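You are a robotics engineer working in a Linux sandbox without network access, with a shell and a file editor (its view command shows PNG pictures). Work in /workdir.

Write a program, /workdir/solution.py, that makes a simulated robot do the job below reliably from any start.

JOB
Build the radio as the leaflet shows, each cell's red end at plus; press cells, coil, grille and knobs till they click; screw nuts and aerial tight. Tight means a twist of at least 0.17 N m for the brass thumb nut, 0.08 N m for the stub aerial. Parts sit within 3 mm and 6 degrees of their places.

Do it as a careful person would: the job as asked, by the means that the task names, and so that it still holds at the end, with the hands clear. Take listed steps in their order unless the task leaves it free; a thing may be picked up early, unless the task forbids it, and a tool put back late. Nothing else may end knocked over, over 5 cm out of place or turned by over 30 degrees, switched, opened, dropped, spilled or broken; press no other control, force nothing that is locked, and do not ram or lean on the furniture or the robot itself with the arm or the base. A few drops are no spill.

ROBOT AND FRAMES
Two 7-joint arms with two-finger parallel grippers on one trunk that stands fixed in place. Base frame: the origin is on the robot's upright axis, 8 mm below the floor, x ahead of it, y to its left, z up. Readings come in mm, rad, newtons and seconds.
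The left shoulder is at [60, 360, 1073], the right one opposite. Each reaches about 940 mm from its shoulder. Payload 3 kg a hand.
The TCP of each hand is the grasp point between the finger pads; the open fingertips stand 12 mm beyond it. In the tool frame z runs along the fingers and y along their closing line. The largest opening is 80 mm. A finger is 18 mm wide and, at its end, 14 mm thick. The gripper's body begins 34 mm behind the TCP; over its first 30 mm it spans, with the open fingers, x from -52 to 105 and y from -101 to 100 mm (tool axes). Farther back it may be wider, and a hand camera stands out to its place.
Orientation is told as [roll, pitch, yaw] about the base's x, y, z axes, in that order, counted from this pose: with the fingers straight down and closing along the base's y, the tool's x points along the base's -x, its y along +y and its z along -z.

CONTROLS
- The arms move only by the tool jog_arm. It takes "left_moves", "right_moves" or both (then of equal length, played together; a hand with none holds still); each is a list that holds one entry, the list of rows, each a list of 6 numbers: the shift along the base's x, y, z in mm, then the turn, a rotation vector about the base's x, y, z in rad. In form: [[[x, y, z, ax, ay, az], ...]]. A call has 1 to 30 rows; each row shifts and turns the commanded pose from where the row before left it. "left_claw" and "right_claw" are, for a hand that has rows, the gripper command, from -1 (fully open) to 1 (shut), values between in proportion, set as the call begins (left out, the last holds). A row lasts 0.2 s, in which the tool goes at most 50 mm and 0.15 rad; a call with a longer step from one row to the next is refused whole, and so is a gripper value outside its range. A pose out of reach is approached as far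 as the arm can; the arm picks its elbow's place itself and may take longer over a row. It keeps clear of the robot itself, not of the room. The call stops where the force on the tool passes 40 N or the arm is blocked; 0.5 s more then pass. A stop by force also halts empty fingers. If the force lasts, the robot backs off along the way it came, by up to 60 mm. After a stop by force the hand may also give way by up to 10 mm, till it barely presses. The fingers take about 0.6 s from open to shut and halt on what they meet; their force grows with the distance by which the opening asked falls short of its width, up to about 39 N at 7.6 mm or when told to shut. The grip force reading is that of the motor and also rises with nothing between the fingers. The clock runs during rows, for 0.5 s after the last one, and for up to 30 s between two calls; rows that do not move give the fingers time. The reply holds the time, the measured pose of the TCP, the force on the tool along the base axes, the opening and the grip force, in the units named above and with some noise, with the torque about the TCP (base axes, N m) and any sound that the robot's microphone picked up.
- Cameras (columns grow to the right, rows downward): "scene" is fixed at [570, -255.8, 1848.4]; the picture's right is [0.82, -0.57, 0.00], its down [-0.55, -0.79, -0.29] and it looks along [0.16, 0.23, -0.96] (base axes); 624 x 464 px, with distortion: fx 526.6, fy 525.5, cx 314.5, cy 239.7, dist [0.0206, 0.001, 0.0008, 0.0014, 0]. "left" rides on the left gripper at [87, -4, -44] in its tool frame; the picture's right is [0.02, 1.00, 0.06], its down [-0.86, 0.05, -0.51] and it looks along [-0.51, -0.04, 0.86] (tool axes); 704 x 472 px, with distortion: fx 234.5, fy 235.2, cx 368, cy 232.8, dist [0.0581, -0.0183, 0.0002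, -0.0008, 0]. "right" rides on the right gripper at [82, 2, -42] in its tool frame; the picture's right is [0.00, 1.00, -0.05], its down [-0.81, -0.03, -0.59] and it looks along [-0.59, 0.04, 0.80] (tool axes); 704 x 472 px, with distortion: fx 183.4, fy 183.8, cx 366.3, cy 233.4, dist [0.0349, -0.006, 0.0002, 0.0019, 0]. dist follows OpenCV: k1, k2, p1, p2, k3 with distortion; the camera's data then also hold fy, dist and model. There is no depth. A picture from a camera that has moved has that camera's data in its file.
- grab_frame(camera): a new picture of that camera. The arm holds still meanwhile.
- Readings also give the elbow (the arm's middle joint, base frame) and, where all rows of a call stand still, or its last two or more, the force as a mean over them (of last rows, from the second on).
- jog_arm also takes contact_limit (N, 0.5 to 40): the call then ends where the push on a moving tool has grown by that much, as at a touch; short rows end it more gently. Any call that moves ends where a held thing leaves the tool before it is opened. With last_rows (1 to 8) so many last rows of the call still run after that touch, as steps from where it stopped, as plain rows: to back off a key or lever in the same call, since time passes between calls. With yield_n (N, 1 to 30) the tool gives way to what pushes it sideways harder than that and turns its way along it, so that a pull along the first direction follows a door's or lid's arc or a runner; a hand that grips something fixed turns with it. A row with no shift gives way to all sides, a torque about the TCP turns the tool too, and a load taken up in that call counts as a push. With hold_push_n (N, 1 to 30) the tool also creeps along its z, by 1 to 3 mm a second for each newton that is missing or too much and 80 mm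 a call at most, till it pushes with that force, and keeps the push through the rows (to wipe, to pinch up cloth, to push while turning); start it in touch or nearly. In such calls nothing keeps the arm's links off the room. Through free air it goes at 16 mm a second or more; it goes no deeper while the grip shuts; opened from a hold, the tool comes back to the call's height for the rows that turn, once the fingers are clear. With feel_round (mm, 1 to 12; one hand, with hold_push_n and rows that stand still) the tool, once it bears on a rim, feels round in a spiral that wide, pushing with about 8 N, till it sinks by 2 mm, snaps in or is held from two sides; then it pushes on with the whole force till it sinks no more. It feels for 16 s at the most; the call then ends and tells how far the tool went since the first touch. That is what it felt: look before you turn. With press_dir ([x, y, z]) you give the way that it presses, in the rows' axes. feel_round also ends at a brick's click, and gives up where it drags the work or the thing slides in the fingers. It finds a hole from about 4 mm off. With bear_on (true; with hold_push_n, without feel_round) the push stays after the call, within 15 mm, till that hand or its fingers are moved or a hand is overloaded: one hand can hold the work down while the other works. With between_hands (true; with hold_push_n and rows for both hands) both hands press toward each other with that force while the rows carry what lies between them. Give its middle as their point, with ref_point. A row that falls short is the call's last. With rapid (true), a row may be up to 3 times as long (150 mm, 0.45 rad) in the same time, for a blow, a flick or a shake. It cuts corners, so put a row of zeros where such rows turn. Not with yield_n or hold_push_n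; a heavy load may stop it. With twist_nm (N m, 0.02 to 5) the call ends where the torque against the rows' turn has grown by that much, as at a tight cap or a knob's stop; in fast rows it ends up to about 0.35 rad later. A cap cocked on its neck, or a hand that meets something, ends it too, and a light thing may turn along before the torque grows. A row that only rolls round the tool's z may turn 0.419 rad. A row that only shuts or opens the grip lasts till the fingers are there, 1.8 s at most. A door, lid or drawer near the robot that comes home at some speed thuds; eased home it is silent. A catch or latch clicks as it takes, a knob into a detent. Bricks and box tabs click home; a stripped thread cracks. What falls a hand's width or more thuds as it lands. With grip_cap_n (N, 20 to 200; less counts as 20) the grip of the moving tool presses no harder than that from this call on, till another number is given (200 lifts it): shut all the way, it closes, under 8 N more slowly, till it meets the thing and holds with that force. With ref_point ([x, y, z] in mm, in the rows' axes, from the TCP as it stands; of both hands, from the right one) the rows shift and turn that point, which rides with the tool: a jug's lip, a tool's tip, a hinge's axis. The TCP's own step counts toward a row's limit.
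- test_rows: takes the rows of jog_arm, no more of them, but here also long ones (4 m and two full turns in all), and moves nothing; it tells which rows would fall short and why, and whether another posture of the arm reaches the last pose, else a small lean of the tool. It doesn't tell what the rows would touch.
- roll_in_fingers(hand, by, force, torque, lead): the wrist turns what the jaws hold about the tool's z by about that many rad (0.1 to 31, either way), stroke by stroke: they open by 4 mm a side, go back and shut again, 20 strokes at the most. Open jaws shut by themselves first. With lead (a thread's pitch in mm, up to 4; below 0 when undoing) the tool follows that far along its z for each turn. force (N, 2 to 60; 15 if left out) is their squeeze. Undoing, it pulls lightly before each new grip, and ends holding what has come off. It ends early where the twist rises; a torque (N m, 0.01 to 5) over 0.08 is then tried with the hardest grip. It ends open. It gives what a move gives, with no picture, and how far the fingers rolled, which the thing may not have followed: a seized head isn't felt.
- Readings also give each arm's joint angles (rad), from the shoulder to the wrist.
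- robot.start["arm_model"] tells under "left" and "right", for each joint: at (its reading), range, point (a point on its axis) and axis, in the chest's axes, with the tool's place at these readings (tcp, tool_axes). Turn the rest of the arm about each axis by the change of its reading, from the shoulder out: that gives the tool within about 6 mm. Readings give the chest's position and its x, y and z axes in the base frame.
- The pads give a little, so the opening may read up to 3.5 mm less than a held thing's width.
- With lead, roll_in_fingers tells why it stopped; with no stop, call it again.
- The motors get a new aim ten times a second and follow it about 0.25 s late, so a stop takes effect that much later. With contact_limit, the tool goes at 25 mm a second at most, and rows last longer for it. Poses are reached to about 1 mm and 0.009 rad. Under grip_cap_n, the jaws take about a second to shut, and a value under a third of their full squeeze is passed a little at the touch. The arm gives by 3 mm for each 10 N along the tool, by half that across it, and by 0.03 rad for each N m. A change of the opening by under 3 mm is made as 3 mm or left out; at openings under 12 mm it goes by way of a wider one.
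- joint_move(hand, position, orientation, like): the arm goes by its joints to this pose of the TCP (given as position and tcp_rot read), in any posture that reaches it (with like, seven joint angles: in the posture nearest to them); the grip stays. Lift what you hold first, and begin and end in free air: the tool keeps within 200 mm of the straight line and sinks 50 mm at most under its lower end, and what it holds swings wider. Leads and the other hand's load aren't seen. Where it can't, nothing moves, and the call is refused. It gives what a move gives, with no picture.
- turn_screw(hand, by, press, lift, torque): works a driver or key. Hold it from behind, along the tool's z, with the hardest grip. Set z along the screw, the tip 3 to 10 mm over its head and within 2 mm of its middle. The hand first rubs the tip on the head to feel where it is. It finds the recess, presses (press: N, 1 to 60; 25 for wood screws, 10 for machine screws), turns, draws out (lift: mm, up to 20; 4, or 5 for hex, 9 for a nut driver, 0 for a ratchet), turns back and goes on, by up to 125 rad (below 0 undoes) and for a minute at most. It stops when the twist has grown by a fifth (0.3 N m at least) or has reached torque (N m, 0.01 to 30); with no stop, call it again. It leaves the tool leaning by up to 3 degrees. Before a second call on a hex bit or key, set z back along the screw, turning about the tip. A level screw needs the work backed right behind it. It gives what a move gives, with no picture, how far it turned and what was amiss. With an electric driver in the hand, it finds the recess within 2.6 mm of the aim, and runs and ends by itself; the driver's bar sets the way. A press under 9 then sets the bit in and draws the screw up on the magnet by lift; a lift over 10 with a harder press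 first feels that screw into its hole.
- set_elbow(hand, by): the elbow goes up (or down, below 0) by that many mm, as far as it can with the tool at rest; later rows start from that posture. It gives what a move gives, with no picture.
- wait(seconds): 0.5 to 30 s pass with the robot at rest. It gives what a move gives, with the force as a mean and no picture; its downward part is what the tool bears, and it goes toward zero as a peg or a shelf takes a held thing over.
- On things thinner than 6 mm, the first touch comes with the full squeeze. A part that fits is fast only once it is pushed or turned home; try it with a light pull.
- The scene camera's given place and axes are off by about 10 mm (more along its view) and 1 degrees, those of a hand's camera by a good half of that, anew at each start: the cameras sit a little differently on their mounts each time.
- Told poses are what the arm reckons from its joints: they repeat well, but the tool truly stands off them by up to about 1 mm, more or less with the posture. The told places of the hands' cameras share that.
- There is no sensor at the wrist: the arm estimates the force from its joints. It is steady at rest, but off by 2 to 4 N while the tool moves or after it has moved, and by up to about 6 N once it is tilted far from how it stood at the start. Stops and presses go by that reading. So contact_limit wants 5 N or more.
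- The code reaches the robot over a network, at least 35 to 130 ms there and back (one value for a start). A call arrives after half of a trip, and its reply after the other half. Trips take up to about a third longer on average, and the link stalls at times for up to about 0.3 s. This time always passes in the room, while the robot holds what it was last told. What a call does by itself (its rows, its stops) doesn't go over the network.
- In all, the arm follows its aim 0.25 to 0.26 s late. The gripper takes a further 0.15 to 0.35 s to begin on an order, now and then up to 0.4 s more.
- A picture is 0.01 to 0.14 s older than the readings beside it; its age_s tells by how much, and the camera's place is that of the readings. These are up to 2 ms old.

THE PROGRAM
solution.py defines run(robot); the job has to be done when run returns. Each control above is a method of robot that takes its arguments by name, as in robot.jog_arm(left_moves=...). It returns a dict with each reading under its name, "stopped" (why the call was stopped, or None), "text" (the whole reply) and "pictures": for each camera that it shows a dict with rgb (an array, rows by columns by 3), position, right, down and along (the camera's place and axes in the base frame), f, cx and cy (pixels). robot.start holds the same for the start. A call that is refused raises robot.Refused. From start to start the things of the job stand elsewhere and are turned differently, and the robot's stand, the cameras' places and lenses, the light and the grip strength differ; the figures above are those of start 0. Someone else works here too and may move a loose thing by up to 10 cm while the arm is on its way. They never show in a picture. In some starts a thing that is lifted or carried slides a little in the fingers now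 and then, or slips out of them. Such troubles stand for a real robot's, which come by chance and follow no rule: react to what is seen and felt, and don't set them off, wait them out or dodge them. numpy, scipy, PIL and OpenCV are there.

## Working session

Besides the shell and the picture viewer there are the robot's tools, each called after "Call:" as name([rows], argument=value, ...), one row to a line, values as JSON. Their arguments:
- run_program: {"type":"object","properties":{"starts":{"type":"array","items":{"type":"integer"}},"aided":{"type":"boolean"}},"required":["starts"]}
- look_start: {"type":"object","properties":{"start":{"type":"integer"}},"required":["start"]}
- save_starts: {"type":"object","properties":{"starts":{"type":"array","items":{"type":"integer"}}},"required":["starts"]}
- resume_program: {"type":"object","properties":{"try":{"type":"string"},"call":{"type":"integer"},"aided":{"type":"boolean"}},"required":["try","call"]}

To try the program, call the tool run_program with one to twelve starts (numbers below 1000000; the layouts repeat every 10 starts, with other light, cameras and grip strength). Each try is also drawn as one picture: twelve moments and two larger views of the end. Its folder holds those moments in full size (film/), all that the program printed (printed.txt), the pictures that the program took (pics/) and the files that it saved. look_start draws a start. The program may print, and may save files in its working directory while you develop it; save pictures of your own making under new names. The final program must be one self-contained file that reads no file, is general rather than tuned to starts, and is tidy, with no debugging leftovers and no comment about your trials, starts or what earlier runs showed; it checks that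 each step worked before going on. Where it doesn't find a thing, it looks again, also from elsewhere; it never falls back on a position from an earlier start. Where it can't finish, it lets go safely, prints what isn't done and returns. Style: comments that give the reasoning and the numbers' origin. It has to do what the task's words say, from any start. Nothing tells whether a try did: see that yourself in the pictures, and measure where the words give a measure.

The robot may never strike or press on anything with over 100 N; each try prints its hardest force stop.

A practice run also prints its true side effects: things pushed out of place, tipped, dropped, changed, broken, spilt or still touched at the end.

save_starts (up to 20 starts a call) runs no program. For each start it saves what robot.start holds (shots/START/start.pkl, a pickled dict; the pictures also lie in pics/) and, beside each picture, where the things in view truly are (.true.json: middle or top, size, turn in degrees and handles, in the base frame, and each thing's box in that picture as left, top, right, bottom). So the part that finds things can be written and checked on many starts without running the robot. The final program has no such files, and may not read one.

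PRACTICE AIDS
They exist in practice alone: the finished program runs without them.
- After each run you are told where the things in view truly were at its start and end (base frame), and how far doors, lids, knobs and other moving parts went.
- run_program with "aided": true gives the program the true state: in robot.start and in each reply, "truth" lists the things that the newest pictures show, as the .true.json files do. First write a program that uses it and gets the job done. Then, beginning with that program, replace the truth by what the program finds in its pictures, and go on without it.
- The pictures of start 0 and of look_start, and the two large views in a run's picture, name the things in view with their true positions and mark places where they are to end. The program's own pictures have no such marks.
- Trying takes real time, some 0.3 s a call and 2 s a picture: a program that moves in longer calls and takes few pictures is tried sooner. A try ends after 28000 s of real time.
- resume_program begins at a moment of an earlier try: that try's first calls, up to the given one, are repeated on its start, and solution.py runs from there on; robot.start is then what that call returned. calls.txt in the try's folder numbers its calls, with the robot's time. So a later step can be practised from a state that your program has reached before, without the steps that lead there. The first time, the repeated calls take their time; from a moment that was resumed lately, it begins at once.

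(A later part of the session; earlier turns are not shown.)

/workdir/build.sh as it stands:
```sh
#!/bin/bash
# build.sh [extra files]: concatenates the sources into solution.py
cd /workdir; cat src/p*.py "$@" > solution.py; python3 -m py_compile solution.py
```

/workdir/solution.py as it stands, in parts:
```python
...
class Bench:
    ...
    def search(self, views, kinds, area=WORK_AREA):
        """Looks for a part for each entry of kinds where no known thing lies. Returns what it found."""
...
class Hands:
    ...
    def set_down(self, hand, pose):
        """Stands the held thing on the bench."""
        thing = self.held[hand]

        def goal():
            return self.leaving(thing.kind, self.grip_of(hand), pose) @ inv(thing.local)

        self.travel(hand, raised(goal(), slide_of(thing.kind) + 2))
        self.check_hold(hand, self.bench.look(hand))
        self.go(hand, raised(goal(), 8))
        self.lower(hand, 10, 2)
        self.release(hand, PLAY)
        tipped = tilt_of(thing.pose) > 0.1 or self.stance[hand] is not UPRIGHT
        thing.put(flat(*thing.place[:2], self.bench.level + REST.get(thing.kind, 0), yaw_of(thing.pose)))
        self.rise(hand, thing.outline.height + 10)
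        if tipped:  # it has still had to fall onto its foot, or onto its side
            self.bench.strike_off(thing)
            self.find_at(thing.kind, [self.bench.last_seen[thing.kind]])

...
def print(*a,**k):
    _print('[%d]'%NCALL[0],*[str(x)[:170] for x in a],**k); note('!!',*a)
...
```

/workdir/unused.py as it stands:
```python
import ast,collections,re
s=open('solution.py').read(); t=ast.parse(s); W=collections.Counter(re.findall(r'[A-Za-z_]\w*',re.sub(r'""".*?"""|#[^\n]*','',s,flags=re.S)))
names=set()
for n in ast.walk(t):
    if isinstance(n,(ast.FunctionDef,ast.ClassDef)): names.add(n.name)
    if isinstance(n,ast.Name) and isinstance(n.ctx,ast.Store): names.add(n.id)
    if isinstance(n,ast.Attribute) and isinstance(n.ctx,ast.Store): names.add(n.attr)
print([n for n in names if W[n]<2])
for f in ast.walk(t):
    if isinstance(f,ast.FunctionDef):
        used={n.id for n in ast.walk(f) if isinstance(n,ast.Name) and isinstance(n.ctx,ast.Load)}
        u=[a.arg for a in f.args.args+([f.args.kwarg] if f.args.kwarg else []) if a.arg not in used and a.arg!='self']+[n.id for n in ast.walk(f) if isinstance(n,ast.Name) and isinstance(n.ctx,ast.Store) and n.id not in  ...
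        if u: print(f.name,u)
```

```bash
cd /workdir; cp -r src src_ctx13; cat mont.py | head -20; timeout 200 python3 -u chk.py 057; grep -n "passed 40\|passes 40\|reached 4[0-9]\|backed off\|leant" runs/057_start190*/log.txt | cut -c1-420; grep "^   #" runs/057_start1903/log.txt | awk -F'[][]' '$2>=690' | cut -c1-130; ./build.sh; python3 unused.py; grep -c pickle solution.py
```

```text
import cv2,numpy as np,sys,glob
def mont(paths,cols=2,scale=1.3,rot=True,out='v/a.png',crop=None):
    ims=[]
    for p in paths:
        im=cv2.imread(p) if isinstance(p,str) else p
        if rot: im=cv2.rotate(im,cv2.ROTATE_180)
        if crop: im=im[crop[1]:crop[3],crop[0]:crop[2]]
        im=cv2.resize(im,None,fx=scale,fy=scale,interpolation=cv2.INTER_CUBIC)
        if isinstance(p,str): cv2.putText(im,p.split('/')[-1][:-4],(3,14),0,.5,(0,255,255),1)
        ims.append(im)
    H=max(i.shape[0] for i in ims);W=max(i.shape[1] for i in ims)
    ims=[cv2.copyMakeBorder(i,0,H-i.shape[0],0,W-i.shape[1],0) for i in ims]
    while len(ims)%cols: ims.append(np.zeros_like(ims[0]))
    cv2.imwrite(out,np.vstack([np.hstack(ims[i:i+cols]) for i in range(0,len(ims),cols)]))
057_start1903 co1 ce1 ce1 n: n:19+19+1T n: n:19+19+0T gr1 re1 wh1 a: a:19+0T {'snap'}
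057_start1908 co1 ce0 ce1 ce0 ce1 n: n:18+18+1T n: n:18+18+1T gr1 re1 wh1 a: a:19+13+0T {'snap'}
   # [692] hold [-0.1, 0.1, -0.0] [0.0, -0.0, 0.0] [0.77, 0.76, 0.31]
   # [692] radio [-0.8, -0.8, -0.8] 0.93
   # [699] !! FAKE miss aerial
   # [699] height aerial [0.2, -1.2, 2.6]
   # [703] hold [8.3, 2.1, -2.2] [0.159, 0.052, -0.012] [0.29, 0.63, 0.3]
   # [705] !! Trying again: the radio comes along with the aerial.
   # [726] radio [3.5, 1.4, 0.5] 0.91
   # [726] REVIEW missing [] new []
   # [726] STEP aerial cpu 64
   # [726] take aerial left [719.0, 145.0, 785.0] lean -0.0 -0.0 [0.0, 0.0, 44.0]
   # [731] refit aerial [0.6, 0.1, -0.2] 0.64 at [719.6, 145.4, 785.0] tilt 0.01
   # [734] refit aerial [0.1, -0.8, 0.1] 0.68 at [719.7, 144.7, 785.0] tilt 0.01
   # [734] refit aerial [0.0, 0.1, -0.1] 0.68 at [719.7, 144.8, 784.9] tilt 0.01
   # [740] took 11.5 10.7
   # [740] height aerial [0.4, 1.1, 2.8]
   # [744] radio [0.0, -0.2, -0.3] 0.92
   # [744] seated aerial [0.4, 0.3, 0.6] 0.65
   # [744] height aerial [0.4, 0.3, 0.6]
   # [754] radio [0.4, 0.2, -0.2] 0.93
   # [754] seated aerial [0.3, 0.3, 0.7] 0.68
   # [754] height aerial [0.3, 0.3, 0.7]
   # [756] !! The radio is built.
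[]
likely_poses ['score', 'score']
0
```

```bash
cd /workdir; grep -o "stopped[^|]*" runs/057_start1903/log.txt | sed 's/[0-9.]\+/N/g' | cut -c1-150 | sort | uniq -c; python3 - <<'E'
import re,numpy as np
for l in open('/workdir/runs/057_start1903/log.txt'):
    m=re.search(r' F (\[[^\]]*\])',l)
    if m and np.linalg.norm(eval(m[1]))>28 or re.search(r'(3[5-9]|4\d)(\.\d)? N\b',l): print(l.strip()[:380])
E
./build.sh; grep -c pickle solution.py; tail -3 solution.py; awk 'length>120' solution.py; ls runs | tail -4
```

```text
      7 stopped in row N (left hand): the force on the tool changed by as much as was asked; the commanded pose now lies on the row's line, as far along as th
      5 stopped in row N (right hand): the force on the tool changed by as much as was asked; the commanded pose now lies on the row's line, as far along as t
      1 stopped in row N (right hand): the force on the tool passed its limit at N N (the readings are from after the stop); the commanded pose is now the mea
      3 stopped: the twist at the wrist rose to the torque asked for
673 jog_ right 1r [0.0, 0.0, 0.0, 0.0, 0.0, 0.0] {'right_claw': 0.42} -> 1257.0 j[0.1, 0.6, 0.2] [597.9, -182.0, 771.2] rpy [0.004, -0.064, 0.78] F [-0.6, -0.1, 0.1] op 23.3 g 0.0 stops so far: 1, the hardest at 40 N | stopped in row 1 (right hand): the force on the tool passed its limit at 40 N (the readings are from after the stop); the commanded pose is now the measured one
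674 jog_ right 4r [0.0, 0.0, 80.0, 0.0, 0.0, 0.0]  -> 1258.4 j[0.1, 0.4, 0.2] [597.9, -182.2, 851.0] rpy [0.002, -0.066, 0.78] F [-1.2, -1.1, 0.0] op 23.3 g 0.1 stops so far: 1, the hardest at 40 N
675 jog_ right 20r [2.11, -417.87, 128.05, -0.03, 0.06, -0.78]  -> 1263.5 j[-0.3, 0.2, -0.1] [599.6, -599.9, 979.4] rpy [0.003, -0.002, 0.0] F [-0.1, 0.8, 0.4] op 23.3 g 0.0 stops so far: 1, the hardest at 40 N
676 jog_ left 30r [-0.2, -661.84, -72.39, 0.0, 0.0, -1.34]  -> 1270.4 j[0.4, 0.6, 0.3] [597.6, -61.7, 896.5] rpy [-0.012, 0.007, -1.347] F [0.1, 1.3, -0.4] op 0.0 g 23.0 stops so far: 1, the hardest at 40 N
677 jog_ left 5r [-0.04, -118.19, -12.93, 0.0, 0.0, -0.24]  -> 1272.0 j[0.6, 0.9, 0.4] [596.8, -179.6, 883.1] rpy [-0.009, 0.007, -1.585] F [0.0, 1.0, -2.1] op 0.0 g 23.2 stops so far: 1, the hardest at 40 N
678 jog_ left 1r [0.0, 0.0, 0.0, 0.0, 0.0, 0.0] {'left_claw': -0.04} -> 1273.4 j[0.6, 0.9, 0.4] [597.3, -179.5, 883.0] rpy [-0.007, 0.004, -1.581] F [0.0, 0.6, -1.2] op 41.5 g 0.0 stops so far: 1, the hardest at 40 N
679 jog_ left 1r [0.0, 0.0, 0.0, 0.0, 0.0, 0.0]  -> 1274.2 j[0.6, 0.9, 0.4] [597.3, -179.5, 883.1] rpy [-0.007, 0.004, -1.581] F [-0.1, 0.5, -1.4] op 41.5 g 0.0 stops so far: 1, the hardest at 40 N
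681 jog_ left 5r [1.59, -1.69, -57.9, -0.0, -0.01, 0.01]  -> 1275.9 j[0.6, 1.0, 0.3] [598.9, -181.5, 826.1] rpy [0.0, 0.0, -1.581] F [0.5, 0.1, -0.8] op 41.5 g 0.1 stops so far: 1, the hardest at 40 N
682 jog_ left 1r [0.0, 0.0, 0.0, 0.0, 0.0, 0.0]  -> 1276.6 j[0.6, 1.0, 0.3] [599.0, -181.4, 825.6] rpy [0.0, 0.0, -1.581] F [0.9, -0.3, -0.8] op 41.5 g 0.0 stops so far: 1, the hardest at 40 N
684 jog_ left 1r [0.0, 0.0, 0.0, 0.0, 0.0, 0.0] {'left_claw': 0.41} -> 1278.0 j[0.6, 1.0, 0.3] [599.0, -181.4, 825.7] rpy [0.0, 0.0, -1.581] F [1.0, -0.2, -1.0] op 23.5 g 0.1 stops so far: 1, the hardest at 40 N
685 jog_ left 1r [-0.26, -0.36, 0.0, 0.0, -0.0, -0.0]  -> 1278.8 j[0.6, 1.0, 0.3] [598.9, -181.4, 825.6] rpy [0.0, 0.0, -1.581] F [0.9, -0.3, -0.7] op 23.5 g 0.1 stops so far: 1, the hardest at 40 N
686 jog_ left 12r [0.0, 0.0, -45.09, 0.0, 0.0, 0.0] {'contact_limit': 7} -> 1281.7 j[0.6, 1.1, 0.3] [598.9, -181.8, 780.3] rpy [0.0, 0.0, -1.581] F [-0.3, 0.3, 0.5] op 23.5 g 0.1 stops so far: 1, the hardest at 40 N
687 jog_ left 1r [0.0, 0.0, 0.0, 0.0, 0.0, 0.0] {'left_claw': 1.0} -> 1282.9 j[0.6, 1.1, 0.3] [598.8, -181.7, 780.0] rpy [0.0, 0.0, -1.581] F [-0.2, 0.3, 0.5] op 10.7 g 30.1 stops so far: 1, the hardest at 40 N
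688 jog_ left 2r [0.0, 0.0, 43.0, 0.0, 0.0, 0.0]  -> 1285.5 j[0.6, 1.0, 0.3] [598.2, -181.5, 823.0] rpy [-0.002, 0.0, -1.581] F [0.3, 1.7, -1.8] op 10.7 g 29.4 stops so far: 1, the hardest at 40 N
689 jog_ left 18r [121.09, 324.46, 54.06, -0.0, -0.0, 0.53]  -> 1289.7 j[0.1, 0.7, 0.2] [719.2, 141.6, 876.4] rpy [-0.002, -0.004, -1.054] F [-0.7, -0.5, -2.4] op 10.7 g 30.1 stops so far: 1, the hardest at 40 N
690 jog_ left 1r [0.0, 0.0, -6.99, 0.0, 0.0, 0.0]  -> 1290.5 j[0.1, 0.7, 0.2] [719.6, 141.9, 870.1] rpy [-0.002, -0.004, -1.054] F [-0.3, -0.3, -1.4] op 10.7 g 30.0 stops so far: 1, the hardest at 40 N
691 jog_ left 1r [0.0, 0.0, 0.0, 0.0, 0.0, 0.0]  -> 1291.2 j[0.1, 0.7, 0.2] [719.6, 141.9, 870.1] rpy [-0.002, -0.004, -1.054] F [-0.3, -0.2, -1.8] op 10.7 g 30.3 stops so far: 1, the hardest at 40 N
693 jog_ left 6r [-1.15, -0.71, -33.34, -0.0, 0.0, 0.0]  -> 1293.2 j[0.1, 0.7, 0.2] [718.9, 142.0, 836.1] rpy [-0.002, -0.004, -1.054] F [0.3, 0.0, -0.3] op 10.7 g 30.5 stops so far: 1, the hardest at 40 N
694 jog_ left 2r [-0.26, 0.16, 0.58, 0.0, 0.0, 0.0]  -> 1294.2 j[0.1, 0.7, 0.2] [718.9, 141.9, 836.5] rpy [-0.002, -0.003, -1.046] F [0.3, 0.3, -0.4] op 10.7 g 30.3 stops so far: 1, the hardest at 40 N
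695 jog_ left 2r [-0.26, 0.24, 0.26, 0.0, -0.0, -0.0]  -> 1295.2 j[0.1, 0.7, 0.2] [718.2, 142.6, 837.4] rpy [-0.002, -0.003, -1.046] F [0.5, 0.2, -1.1] op 10.7 g 30.2 stops so far: 1, the hardest at 40 N
696 jog_ left 2r [0.3, -0.32, -0.46, 0.0, -0.0, -0.0]  -> 1296.1 j[0.1, 0.7, 0.2] [718.7, 142.0, 836.6] rpy [-0.002, -0.003, -1.046] F [0.1, 0.4, -1.1] op 10.7 g 30.0 stops so far: 1, the hardest at 40 N
697 jog_ left 6r [0.0, 0.0, -9.0, 0.0, -0.0, -0.0] {'contact_limit': 6} -> 1298.0 j[0.1, 0.8, 0.2] [718.3, 142.1, 829.3] rpy [0.0, -0.003, -1.046] F [0.5, 0.9, -0.2] op 10.7 g 29.8 stops so far: 1, the hardest at 40 N | stopped in row 6 (left hand): the force on the tool changed by as much as was asked; the commanded pose now lies on the row's line, as far along as the tool got
698 jog_ left 6r [0.0, 0.0, 0.0, 0.0, 0.0, 0.0] {'hold_push_n': 6} -> 1299.8 j[0.1, 0.8, 0.2] [718.4, 142.0, 829.3] rpy [-0.002, 0.002, -1.045] F [-2.2, 1.8, 5.5] op 10.7 g 29.6 stops so far: 1, the hardest at 40 N
699 jog_ left 8r [0.0, 0.0, 0.0, 0.0, 0.0, -0.0] {'hold_push_n': 9} -> 1302.0 j[0.2, 0.8, 0.2] [719.3, 141.1, 828.9] rpy [0.002, 0.002, -1.047] F [-0.1, 0.5, 9.6] op 10.8 g 29.7 stops so far: 1, the hardest at 40 N
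700 jog_ left 2r [0.0, 0.0, 6.93, -0.0, 0.0, 0.0]  -> 1303.0 j[0.2, 0.8, 0.2] [718.9, 141.3, 828.9] rpy [0.002, 0.002, -1.047] F [4.6, -1.3, -2.2] op 10.8 g 30.4 stops so far: 1, the hardest at 40 N
701 jog_ left 2r [-0.73, 1.11, 33.5, -0.0, 0.0, -0.0]  -> 1303.9 j[0.2, 0.7, 0.2] [717.0, 143.0, 863.3] rpy [0.019, 0.011, -1.051] F [-0.4, -0.5, -10.8] op 11.6 g 30.0 stops so far: 1, the hardest at 40 N
702 jog_ left 1r [0.0, 0.0, 0.0, 0.0, 0.0, 0.0]  -> 1304.9 j[0.1, 0.7, 0.2] [717.8, 143.0, 863.9] rpy [0.004, 0.004, -1.05] F [-0.8, 0.4, -10.0] op 11.7 g 30.2 stops so far: 1, the hardest at 40 N
704 jog_ left 12r [1.5, -1.9, -35.0, -0.0, 0.0, 0.0] {'contact_limit': 10} -> 1308.1 j[0.1, 0.8, 0.2] [720.6, 143.0, 831.0] rpy [-0.01, -0.007, -1.049] F [1.0, 4.2, -4.2] op 10.7 g 30.4 stops so far: 1, the hardest at 40 N
705 jog_ left 1r [0.0, 0.0, 0.0, 0.0, 0.0, 0.0] {'left_claw': 0.58} -> 1310.0 j[0.1, 0.8, 0.2] [720.2, 142.8, 831.3] rpy [-0.005, -0.007, -1.049] F [0.4, -0.3, -1.0] op 16.9 g 0.1 stops so far: 1, the hardest at 40 N
706 jog_ left 2r [0.0, 0.0, 37.53, 0.0, 0.0, -0.0]  -> 1311.1 j[0.1, 0.7, 0.2] [718.2, 140.0, 867.3] rpy [-0.002, -0.002, -1.049] F [-1.0, 0.5, 0.8] op 16.8 g 0.1 stops so far: 1, the hardest at 40 N
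707 jog_ left 1r [0.0, 0.0, 16.0, 0.0, 0.0, -0.0]  -> 1312.0 j[0.1, 0.7, 0.2] [718.7, 140.6, 882.2] rpy [-0.002, -0.002, -1.047] F [1.4, 0.1, -1.2] op 16.9 g 0.0 stops so far: 1, the hardest at 40 N
708 jog_ left 9r [-119.31, 143.77, 88.32, 0.12, 0.21, 1.05]  -> 1314.4 j[0.1, 0.2, 0.0] [599.1, 284.1, 971.1] rpy [-0.007, 0.25, -0.001] F [0.6, -1.1, -2.0] op 16.9 g 0.0 stops so far: 1, the hardest at 40 N
709 jog_ left 1r [0.0, 0.0, 0.0, 0.0, 0.0, 0.0]  -> 1315.2 j[0.1, 0.2, 0.0] [599.1, 284.1, 971.2] rpy [-0.007, 0.25, -0.001] F [0.4, -0.7, -2.1] op 16.9 g 0.0 stops so far: 1, the hardest at 40 N
711 jog_ left 8r [170.0, -15.0, 10.0, 0.0, -0.25, -0.0]  -> 1317.5 j[0.1, 0.6, 0.0] [769.9, 269.6, 980.6] rpy [-0.005, 0.0, -0.002] F [-0.4, 0.3, -0.5] op 16.9 g 0.0 stops so far: 1, the hardest at 40 N
712 jog_ left 1r [0.0, 0.0, 0.0, 0.0, 0.0, 0.0]  -> 1318.3 j[0.1, 0.6, 0.0] [769.6, 269.8, 980.8] rpy [-0.005, -0.002, -0.002] F [-0.4, 0.3, -0.6] op 16.9 g 0.1 stops so far: 1, the hardest at 40 N
714 jog_ left 12r [-150.0, -230.0, 20.0, 0.0, 0.0, 0.0]  -> 1321.5 j[0.4, 0.4, 0.1] [620.1, 39.9, 1000.8] rpy [-0.004, -0.002, -0.002] F [0.0, 1.5, -1.0] op 16.9 g 0.0 stops so far: 1, the hardest at 40 N
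715 jog_ left 1r [0.0, 0.0, 0.0, 0.0, 0.0, 0.0]  -> 1322.2 j[0.4, 0.4, 0.1] [620.2, 39.9, 1000.7] rpy [-0.005, -0.002, -0.002] F [0.0, 1.5, -0.9] op 16.9 g 0.1 stops so far: 1, the hardest at 40 N
717 jog_ left 30r [-20.0, 560.0, -20.0, 0.0, 0.0, 0.0]  -> 1329.3 j[-0.2, 0.2, -0.2] [599.2, 599.9, 979.6] rpy [-0.005, -0.002, -0.002] F [0.2, -0.9, -0.6] op 16.9 g 0.1 stops so far: 1, the hardest at 40 N
718 jog_ right 14r [0.0, 315.0, -10.0, 0.0, 0.25, -0.0]  -> 1332.7 j[0.0, 0.2, 0.1] [599.3, -285.0, 969.6] rpy [0.003, 0.246, 0.0] F [0.1, -1.3, -0.4] op 23.3 g 0.1 stops so far: 1, the hardest at 40 N
719 jog_ right 1r [0.0, 0.0, 0.0, 0.0, 0.0, 0.0]  -> 1333.5 j[0.0, 0.2, 0.1] [599.4, -284.8, 969.6] rpy [0.005, 0.246, 0.0] F [0.1, -1.3, -0.6] op 23.3 g 0.2 stops so far: 1, the hardest at 40 N
721 jog_ right 8r [170.0, 15.0, 10.0, -0.0, -0.25, 0.0]  -> 1335.8 j[0.1, 0.6, 0.1] [770.0, -269.7, 979.0] rpy [0.005, 0.002, 0.0] F [-0.8, -0.3, 0.2] op 23.3 g 0.1 stops so far: 1, the hardest at 40 N
722 jog_ right 1r [0.0, 0.0, 0.0, 0.0, 0.0, 0.0]  -> 1336.5 j[0.1, 0.6, 0.1] [769.8, -269.9, 979.2] rpy [0.005, 0.0, 0.0] F [-0.6, -0.6, 0.0] op 23.3 g 0.1 stops so far: 1, the hardest at 40 N
724 jog_ right 12r [-150.0, 230.0, 20.0, 0.0, 0.0, 0.0]  -> 1339.7 j[0.4, 0.4, 0.2] [620.1, -40.3, 999.2] rpy [0.005, 0.0, 0.0] F [-0.1, -0.3, 0.0] op 23.3 g 0.0 stops so far: 1, the hardest at 40 N
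725 jog_ right 1r [0.0, 0.0, 0.0, 0.0, 0.0, 0.0]  -> 1340.5 j[0.4, 0.4, 0.2] [620.3, -40.5, 999.1] rpy [0.005, 0.0, 0.0] F [-0.3, -0.1, 0.2] op 23.3 g 0.1 stops so far: 1, the hardest at 40 N
727 jog_ right 30r [-20.0, -560.0, -20.0, 0.0, 0.0, 0.0]  -> 1348.3 j[-0.3, 0.2, -0.2] [600.1, -600.2, 978.3] rpy [0.007, 0.0, 0.0] F [-0.2, 0.1, -0.7] op 23.3 g 0.1 stops so far: 1, the hardest at 40 N
728 jog_ left 20r [119.03, -454.63, -35.86, -0.0, 0.0, -1.02]  -> 1353.1 j[0.2, 0.6, 0.2] [719.1, 145.6, 944.5] rpy [-0.005, 0.002, -1.016] F [-0.8, 0.7, -0.4] op 16.9 g 0.2 stops so far: 1, the hardest at 40 N
729 jog_ left 1r [0.0, 0.0, 0.0, 0.0, 0.0, 0.0] {'left_claw': -0.04} -> 1354.2 j[0.2, 0.6, 0.2] [719.3, 144.9, 944.0] rpy [-0.005, 0.0, -1.016] F [-0.8, 0.8, -0.5] op 41.9 g 0.2 stops so far: 1, the hardest at 40 N
730 jog_ left 1r [0.0, 0.0, 0.0, 0.0, 0.0, 0.0]  -> 1355.0 j[0.2, 0.6, 0.2] [719.3, 144.9, 944.1] rpy [-0.005, 0.0, -1.016] F [-0.9, 0.8, -0.4] op 41.9 g 0.1 stops so far: 1, the hardest at 40 N
732 jog_ left 6r [0.24, 0.22, -70.17, -0.0, -0.01, 0.0]  -> 1356.9 j[0.2, 0.7, 0.1] [719.3, 145.8, 873.9] rpy [-0.003, -0.007, -1.016] F [-0.9, -1.0, 0.6] op 41.9 g 0.0 stops so far: 1, the hardest at 40 N
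733 jog_ left 1r [0.0, 0.0, 0.0, 0.0, 0.0, 0.0]  -> 1357.7 j[0.2, 0.7, 0.1] [719.3, 145.7, 874.0] rpy [-0.003, -0.007, -1.016] F [-0.8, -0.9, 0.4] op 41.9 g 0.0 stops so far: 1, the hardest at 40 N
735 jog_ left 1r [0.0, 0.0, 0.0, 0.0, 0.0, 0.0] {'left_claw': 0.41} -> 1358.8 j[0.2, 0.7, 0.1] [719.3, 145.7, 874.1] rpy [-0.003, -0.007, -1.016] F [-1.0, -1.0, 0.5] op 23.9 g 0.0 stops so far: 1, the hardest at 40 N
736 jog_ left 1r [0.25, -0.7, 0.0, 0.0, 0.0, 0.0]  -> 1359.6 j[0.2, 0.7, 0.1] [720.1, 144.8, 874.1] rpy [-0.003, -0.007, -1.016] F [-1.1, -0.8, 0.5] op 23.9 g 0.1 stops so far: 1, the hardest at 40 N
737 jog_ left 12r [0.06, 0.04, -45.04, 0.0, 0.0, -0.0] {'contact_limit': 7} -> 1362.5 j[0.2, 0.8, 0.1] [720.3, 145.0, 828.4] rpy [-0.003, -0.007, -1.016] F [0.2, -0.2, 0.5] op 23.9 g 0.2 stops so far: 1, the hardest at 40 N
738 jog_ left 2r [-0.59, -0.16, 1.03, 0.0, -0.0, -0.0]  -> 1363.5 j[0.2, 0.8, 0.1] [718.6, 144.8, 829.3] rpy [-0.003, -0.007, -1.016] F [0.5, -0.3, -0.2] op 23.9 g 0.1 stops so far: 1, the hardest at 40 N
739 jog_ left 2r [0.77, 0.0, 0.31, 0.0, -0.0, -0.0]  -> 1364.5 j[0.2, 0.8, 0.1] [720.2, 145.1, 829.3] rpy [-0.003, -0.007, -1.016] F [0.2, -0.1, -0.6] op 23.9 g 0.0 stops so far: 1, the hardest at 40 N
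740 jog_ left 1r [0.0, 0.0, 0.0, 0.0, 0.0, 0.0] {'left_claw': 1.0} -> 1365.7 j[0.2, 0.8, 0.1] [720.0, 144.9, 829.4] rpy [0.003, -0.005, -1.016] F [-0.2, -1.0, -0.8] op 10.7 g 29.8 stops so far: 1, the hardest at 40 N
741 roll left  {'by': 18.85, 'lead': 1.0, 'force': 22, 'torque': 0.13} -> 1427.4 j[-0.2, 0.9, 0.7] [719.8, 144.8, 827.3] rpy [0.0, -0.003, 2.287] F [0.0, 0.5, -1.4] op 18.8 g 0.1 stops so far: 1, the hardest at 40 N | fingers rolled: 18.675 | strokes: 7
742 jog_ left 22r [0.0, 0.0, 0.0, 0.0, -0.0, 2.98]  -> 1432.4 j[0.2, 0.8, 0.2] [719.5, 144.7, 827.4] rpy [0.002, -0.002, -1.019] F [-1.0, 0.8, -1.4] op 18.8 g 0.1 stops so far: 1, the hardest at 40 N
743 jog_ left 1r [0.0, 0.0, 0.0, 0.0, 0.0, 0.0]  -> 1433.2 j[0.2, 0.8, 0.2] [719.5, 144.7, 827.4] rpy [0.002, 0.0, -1.023] F [-1.1, 0.8, -1.1] op 18.8 g 0.1 stops so far: 1, the hardest at 40 N
745 jog_ left 1r [0.11, -0.35, -0.05, 0.0, -0.0, -0.0]  -> 1434.1 j[0.2, 0.8, 0.2] [719.5, 144.7, 827.4] rpy [0.002, 0.0, -1.023] F [-0.9, 0.6, -1.1] op 18.8 g 0.0 stops so far: 1, the hardest at 40 N
746 jog_ left 2r [0.33, -0.2, -0.12, -0.0, 0.0, 0.0]  -> 1435.1 j[0.2, 0.8, 0.2] [720.3, 144.3, 827.5] rpy [0.002, 0.0, -1.014] F [-1.0, 0.8, -1.4] op 18.8 g 0.0 stops so far: 1, the hardest at 40 N
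747 jog_ left 2r [-0.31, 0.12, -0.2, -0.0, 0.0, -0.0]  -> 1436.1 j[0.2, 0.8, 0.2] [720.3, 144.3, 827.6] rpy [0.002, 0.0, -1.014] F [-0.9, 0.8, -1.3] op 18.8 g 0.1 stops so far: 1, the hardest at 40 N
748 jog_ left 2r [-0.31, 0.12, -0.28, -0.0, 0.0, -0.0]  -> 1437.0 j[0.2, 0.8, 0.2] [719.6, 144.7, 826.4] rpy [0.002, 0.0, -1.023] F [-0.3, 0.5, -0.7] op 18.8 g 0.1 stops so far: 1, the hardest at 40 N
749 jog_ left 2r [0.25, -0.2, 0.68, -0.0, 0.0, 0.0]  -> 1438.0 j[0.2, 0.8, 0.2] [719.6, 144.7, 827.6] rpy [0.002, 0.0, -1.023] F [-0.3, 0.6, -1.0] op 18.8 g 0.1 stops so far: 1, the hardest at 40 N
750 jog_ left 2r [0.25, -0.2, -0.28, -0.0, 0.0, 0.0]  -> 1439.0 j[0.2, 0.8, 0.2] [720.2, 144.0, 827.3] rpy [-0.007, 0.003, -1.017] F [-0.8, 0.9, -1.0] op 18.8 g 0.1 stops so far: 1, the hardest at 40 N
751 roll left  {'by': 10.17, 'lead': 1.0, 'force': 27, 'torque': 0.13} -> 1451.1 j[0.1, 0.8, 0.2] [720.3, 144.1, 827.5] rpy [0.0, 0.005, -1.305] F [0.5, 0.4, -0.7] op 18.6 g 0.1 stops so far: 1, the hardest at 40 N | fingers rolled: 0.035 | strokes: 2 | stopped: the twist at the wrist rose to the torque asked for
752 jog_ left 3r [0.0, 0.0, 0.0, -0.0, -0.0, 0.29]  -> 1452.3 j[0.2, 0.8, 0.2] [720.3, 144.3, 827.3] rpy [0.002, -0.005, -1.021] F [0.3, 1.3, -0.1] op 18.6 g 0.0 stops so far: 1, the hardest at 40 N
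753 jog_ left 1r [0.0, 0.0, 0.0, 0.0, 0.0, 0.0]  -> 1453.1 j[0.2, 0.8, 0.2] [720.2, 144.3, 827.3] rpy [0.001, -0.004, -1.024] F [0.3, 1.1, -0.2] op 18.6 g 0.0 stops so far: 1, the hardest at 40 N
755 jog_ left 4r [0.0, 0.0, 65.0, 0.0, 0.0, 0.0]  -> 1454.6 j[0.2, 0.7, 0.2] [720.2, 144.1, 892.6] rpy [0.001, -0.004, -1.024] F [-0.6, 0.8, -1.2] op 18.6 g 0.0 stops so far: 1, the hardest at 40 N
756 jog_ left 20r [-120.31, 455.77, 88.25, 0.0, -0.0, 1.02]  -> 1459.3 j[-0.3, 0.2, -0.1] [600.8, 600.3, 980.2] rpy [-0.004, -0.004, -0.002] F [-0.5, -0.5, -0.6] op 18.6 g 0.2 stops so far: 1, the hardest at 40 N
0
        except SETBACKS as trouble:
            print(f"Given up: {trouble}.")
    print("Not fitted: " + ", ".join(step.kind for step in builder.todo) if builder.todo else "The radio is built.")
055_start1908
055_start1909
057_start1903
057_start1908
```

View /workdir/v/a.png

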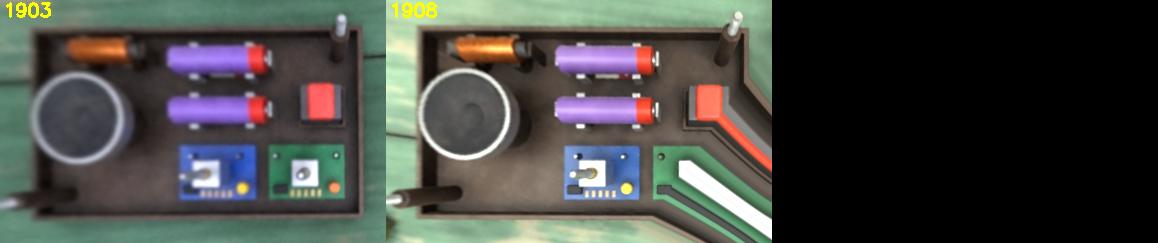

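```bash
cd /workdir; grep -n "" runs/057_start1903/log.txt | sed -n '/:663 /,/:673 /p' | cut -d: -f2- | cut -c1-230; grep -l "passed its limit" runs/0[2-5]*/log.txt | wc -l; grep -h "passed its limit" runs/028*/log.txt runs/042*/log.txt runs/050*/log.txt | cut -c1-110
```

```text
663 jog_ right 14r [0.0, 0.0, -52.52, 0.0, -0.0, -0.0] {'contact_limit': 7} -> 1246.3 j[-0.0, 0.6, 0.1] [633.9, -296.4, 770.9] rpy [0.003, 0.0, 0.782] F [-0.4, -0.4, 1.8] op 23.3 g 0.0 
664 jog_ right 2r [-0.56, 0.16, 0.15, -0.0, -0.0, 0.0]  -> 1247.3 j[-0.0, 0.6, 0.1] [632.7, -296.4, 771.5] rpy [0.003, 0.0, 0.782] F [0.1, -1.1, 3.6] op 23.3 g 0.0 
665 jog_ right 1r [0.0, 0.0, 0.0, 0.0, 0.0, 0.0] {'right_claw': 1.0} -> 1248.5 j[0.0, 0.6, 0.1] [632.7, -296.1, 771.5] rpy [-0.005, 0.0, 0.782] F [0.1, -0.3, 2.6] op 11.3 g 30.1 
   # [665] took 11.5 11.3
666 jog_ right 2r [0.0, 0.0, 43.46, -0.0, 0.0, 0.0]  -> 1249.7 j[-0.0, 0.5, 0.1] [631.7, -296.1, 813.7] rpy [-0.005, 0.0, 0.782] F [0.6, -0.2, -0.7] op 11.3 g 30.1 
667 jog_ right 6r [-32.82, 115.98, 0.25, 0.0, 0.0, -0.0]  -> 1251.4 j[0.2, 0.5, 0.2] [599.2, -180.2, 814.3] rpy [0.002, 0.0, 0.78] F [0.1, -0.9, -1.1] op 11.3 g 30.4 
668 jog_ right 1r [0.0, 0.0, -5.61, 0.0, 0.0, -0.0]  -> 1252.2 j[0.2, 0.5, 0.2] [599.1, -180.0, 808.5] rpy [0.002, 0.002, 0.78] F [-0.6, 0.2, -0.2] op 11.3 g 30.2 
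669 jog_ right 1r [0.0, 0.0, 0.0, 0.0, 0.0, 0.0]  -> 1253.0 j[0.2, 0.5, 0.2] [599.1, -180.0, 808.7] rpy [0.002, 0.002, 0.78] F [-0.6, 0.3, -0.2] op 11.3 g 30.0 
670 grab right   -> 
   # [670] hold [-0.2, -0.1, 0.9] [-0.047, 0.044, 0.0] [0.51, 0.62, 0.22]
671 jog_ right 3r [-1.91, -1.88, -28.21, 0.05, -0.05, -0.0]  -> 1254.3 j[0.1, 0.6, 0.2] [597.4, -181.7, 780.5] rpy [0.004, -0.066, 0.78] F [-0.6, -0.2, 0.6] op 11.3 g 29.5 
672 jog_ right 5r [0.0, 0.0, -10.0, 0.0, 0.0, 0.0] {'contact_limit': 6} -> 1255.9 j[0.1, 0.6, 0.2] [597.7, -182.0, 771.8] rpy [0.004, -0.064, 0.78] F [-1.0, -0.9, 2.8] op 11.3 g 29.8 
673 jog_ right 1r [0.0, 0.0, 0.0, 0.0, 0.0, 0.0] {'right_claw': 0.42} -> 1257.0 j[0.1, 0.6, 0.2] [597.9, -182.0, 771.2] rpy [0.004, -0.064, 0.78] F [-0.6, -0.1, 0.1] op 23.3 g 0.0 stops so far: 1, the hardest at 40 N | stopped in 
8
430 jog_ left 5r [0.0, 0.0, -10.0, 0.0, 0.0, 0.0] {'contact_limit': 6} -> 778.6 j[0.7, 0.7, -0.1] [585.9, 30.9
   # [430] !! Trying again: the left arm was stopped: stopped in row 5 (left hand): the force on the tool pass
109 jog_ left 1r [0.0, 0.0, 0.0, 0.0, 0.0, 0.0] {'left_claw': 0.49} -> 165.0 j[0.4, 0.9, 0.1] [690.0, 61.6, 76
79 jog_ left 3r [0.0, 0.0, -3.0, 0.0, 0.0, 0.0]  -> 140.9 j[0.5, 0.9, -0.1] [695.9, 65.3, 779.8] rpy [0.002, -
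```

```bash
cd /workdir; sed -i 's/self.lower(hand, 10, 2)/self.lower(hand, 10, 1)/' src/p*.py; ./build.sh; grep -n "self.lower(hand, 10" solution.py; python3 -B -c "import solution"; grep -c pickle solution.py; rm -rf src_ctx13; cp -r src src_ctx13
```

```text
1710:        self.lower(hand, 10, 1)
0
```

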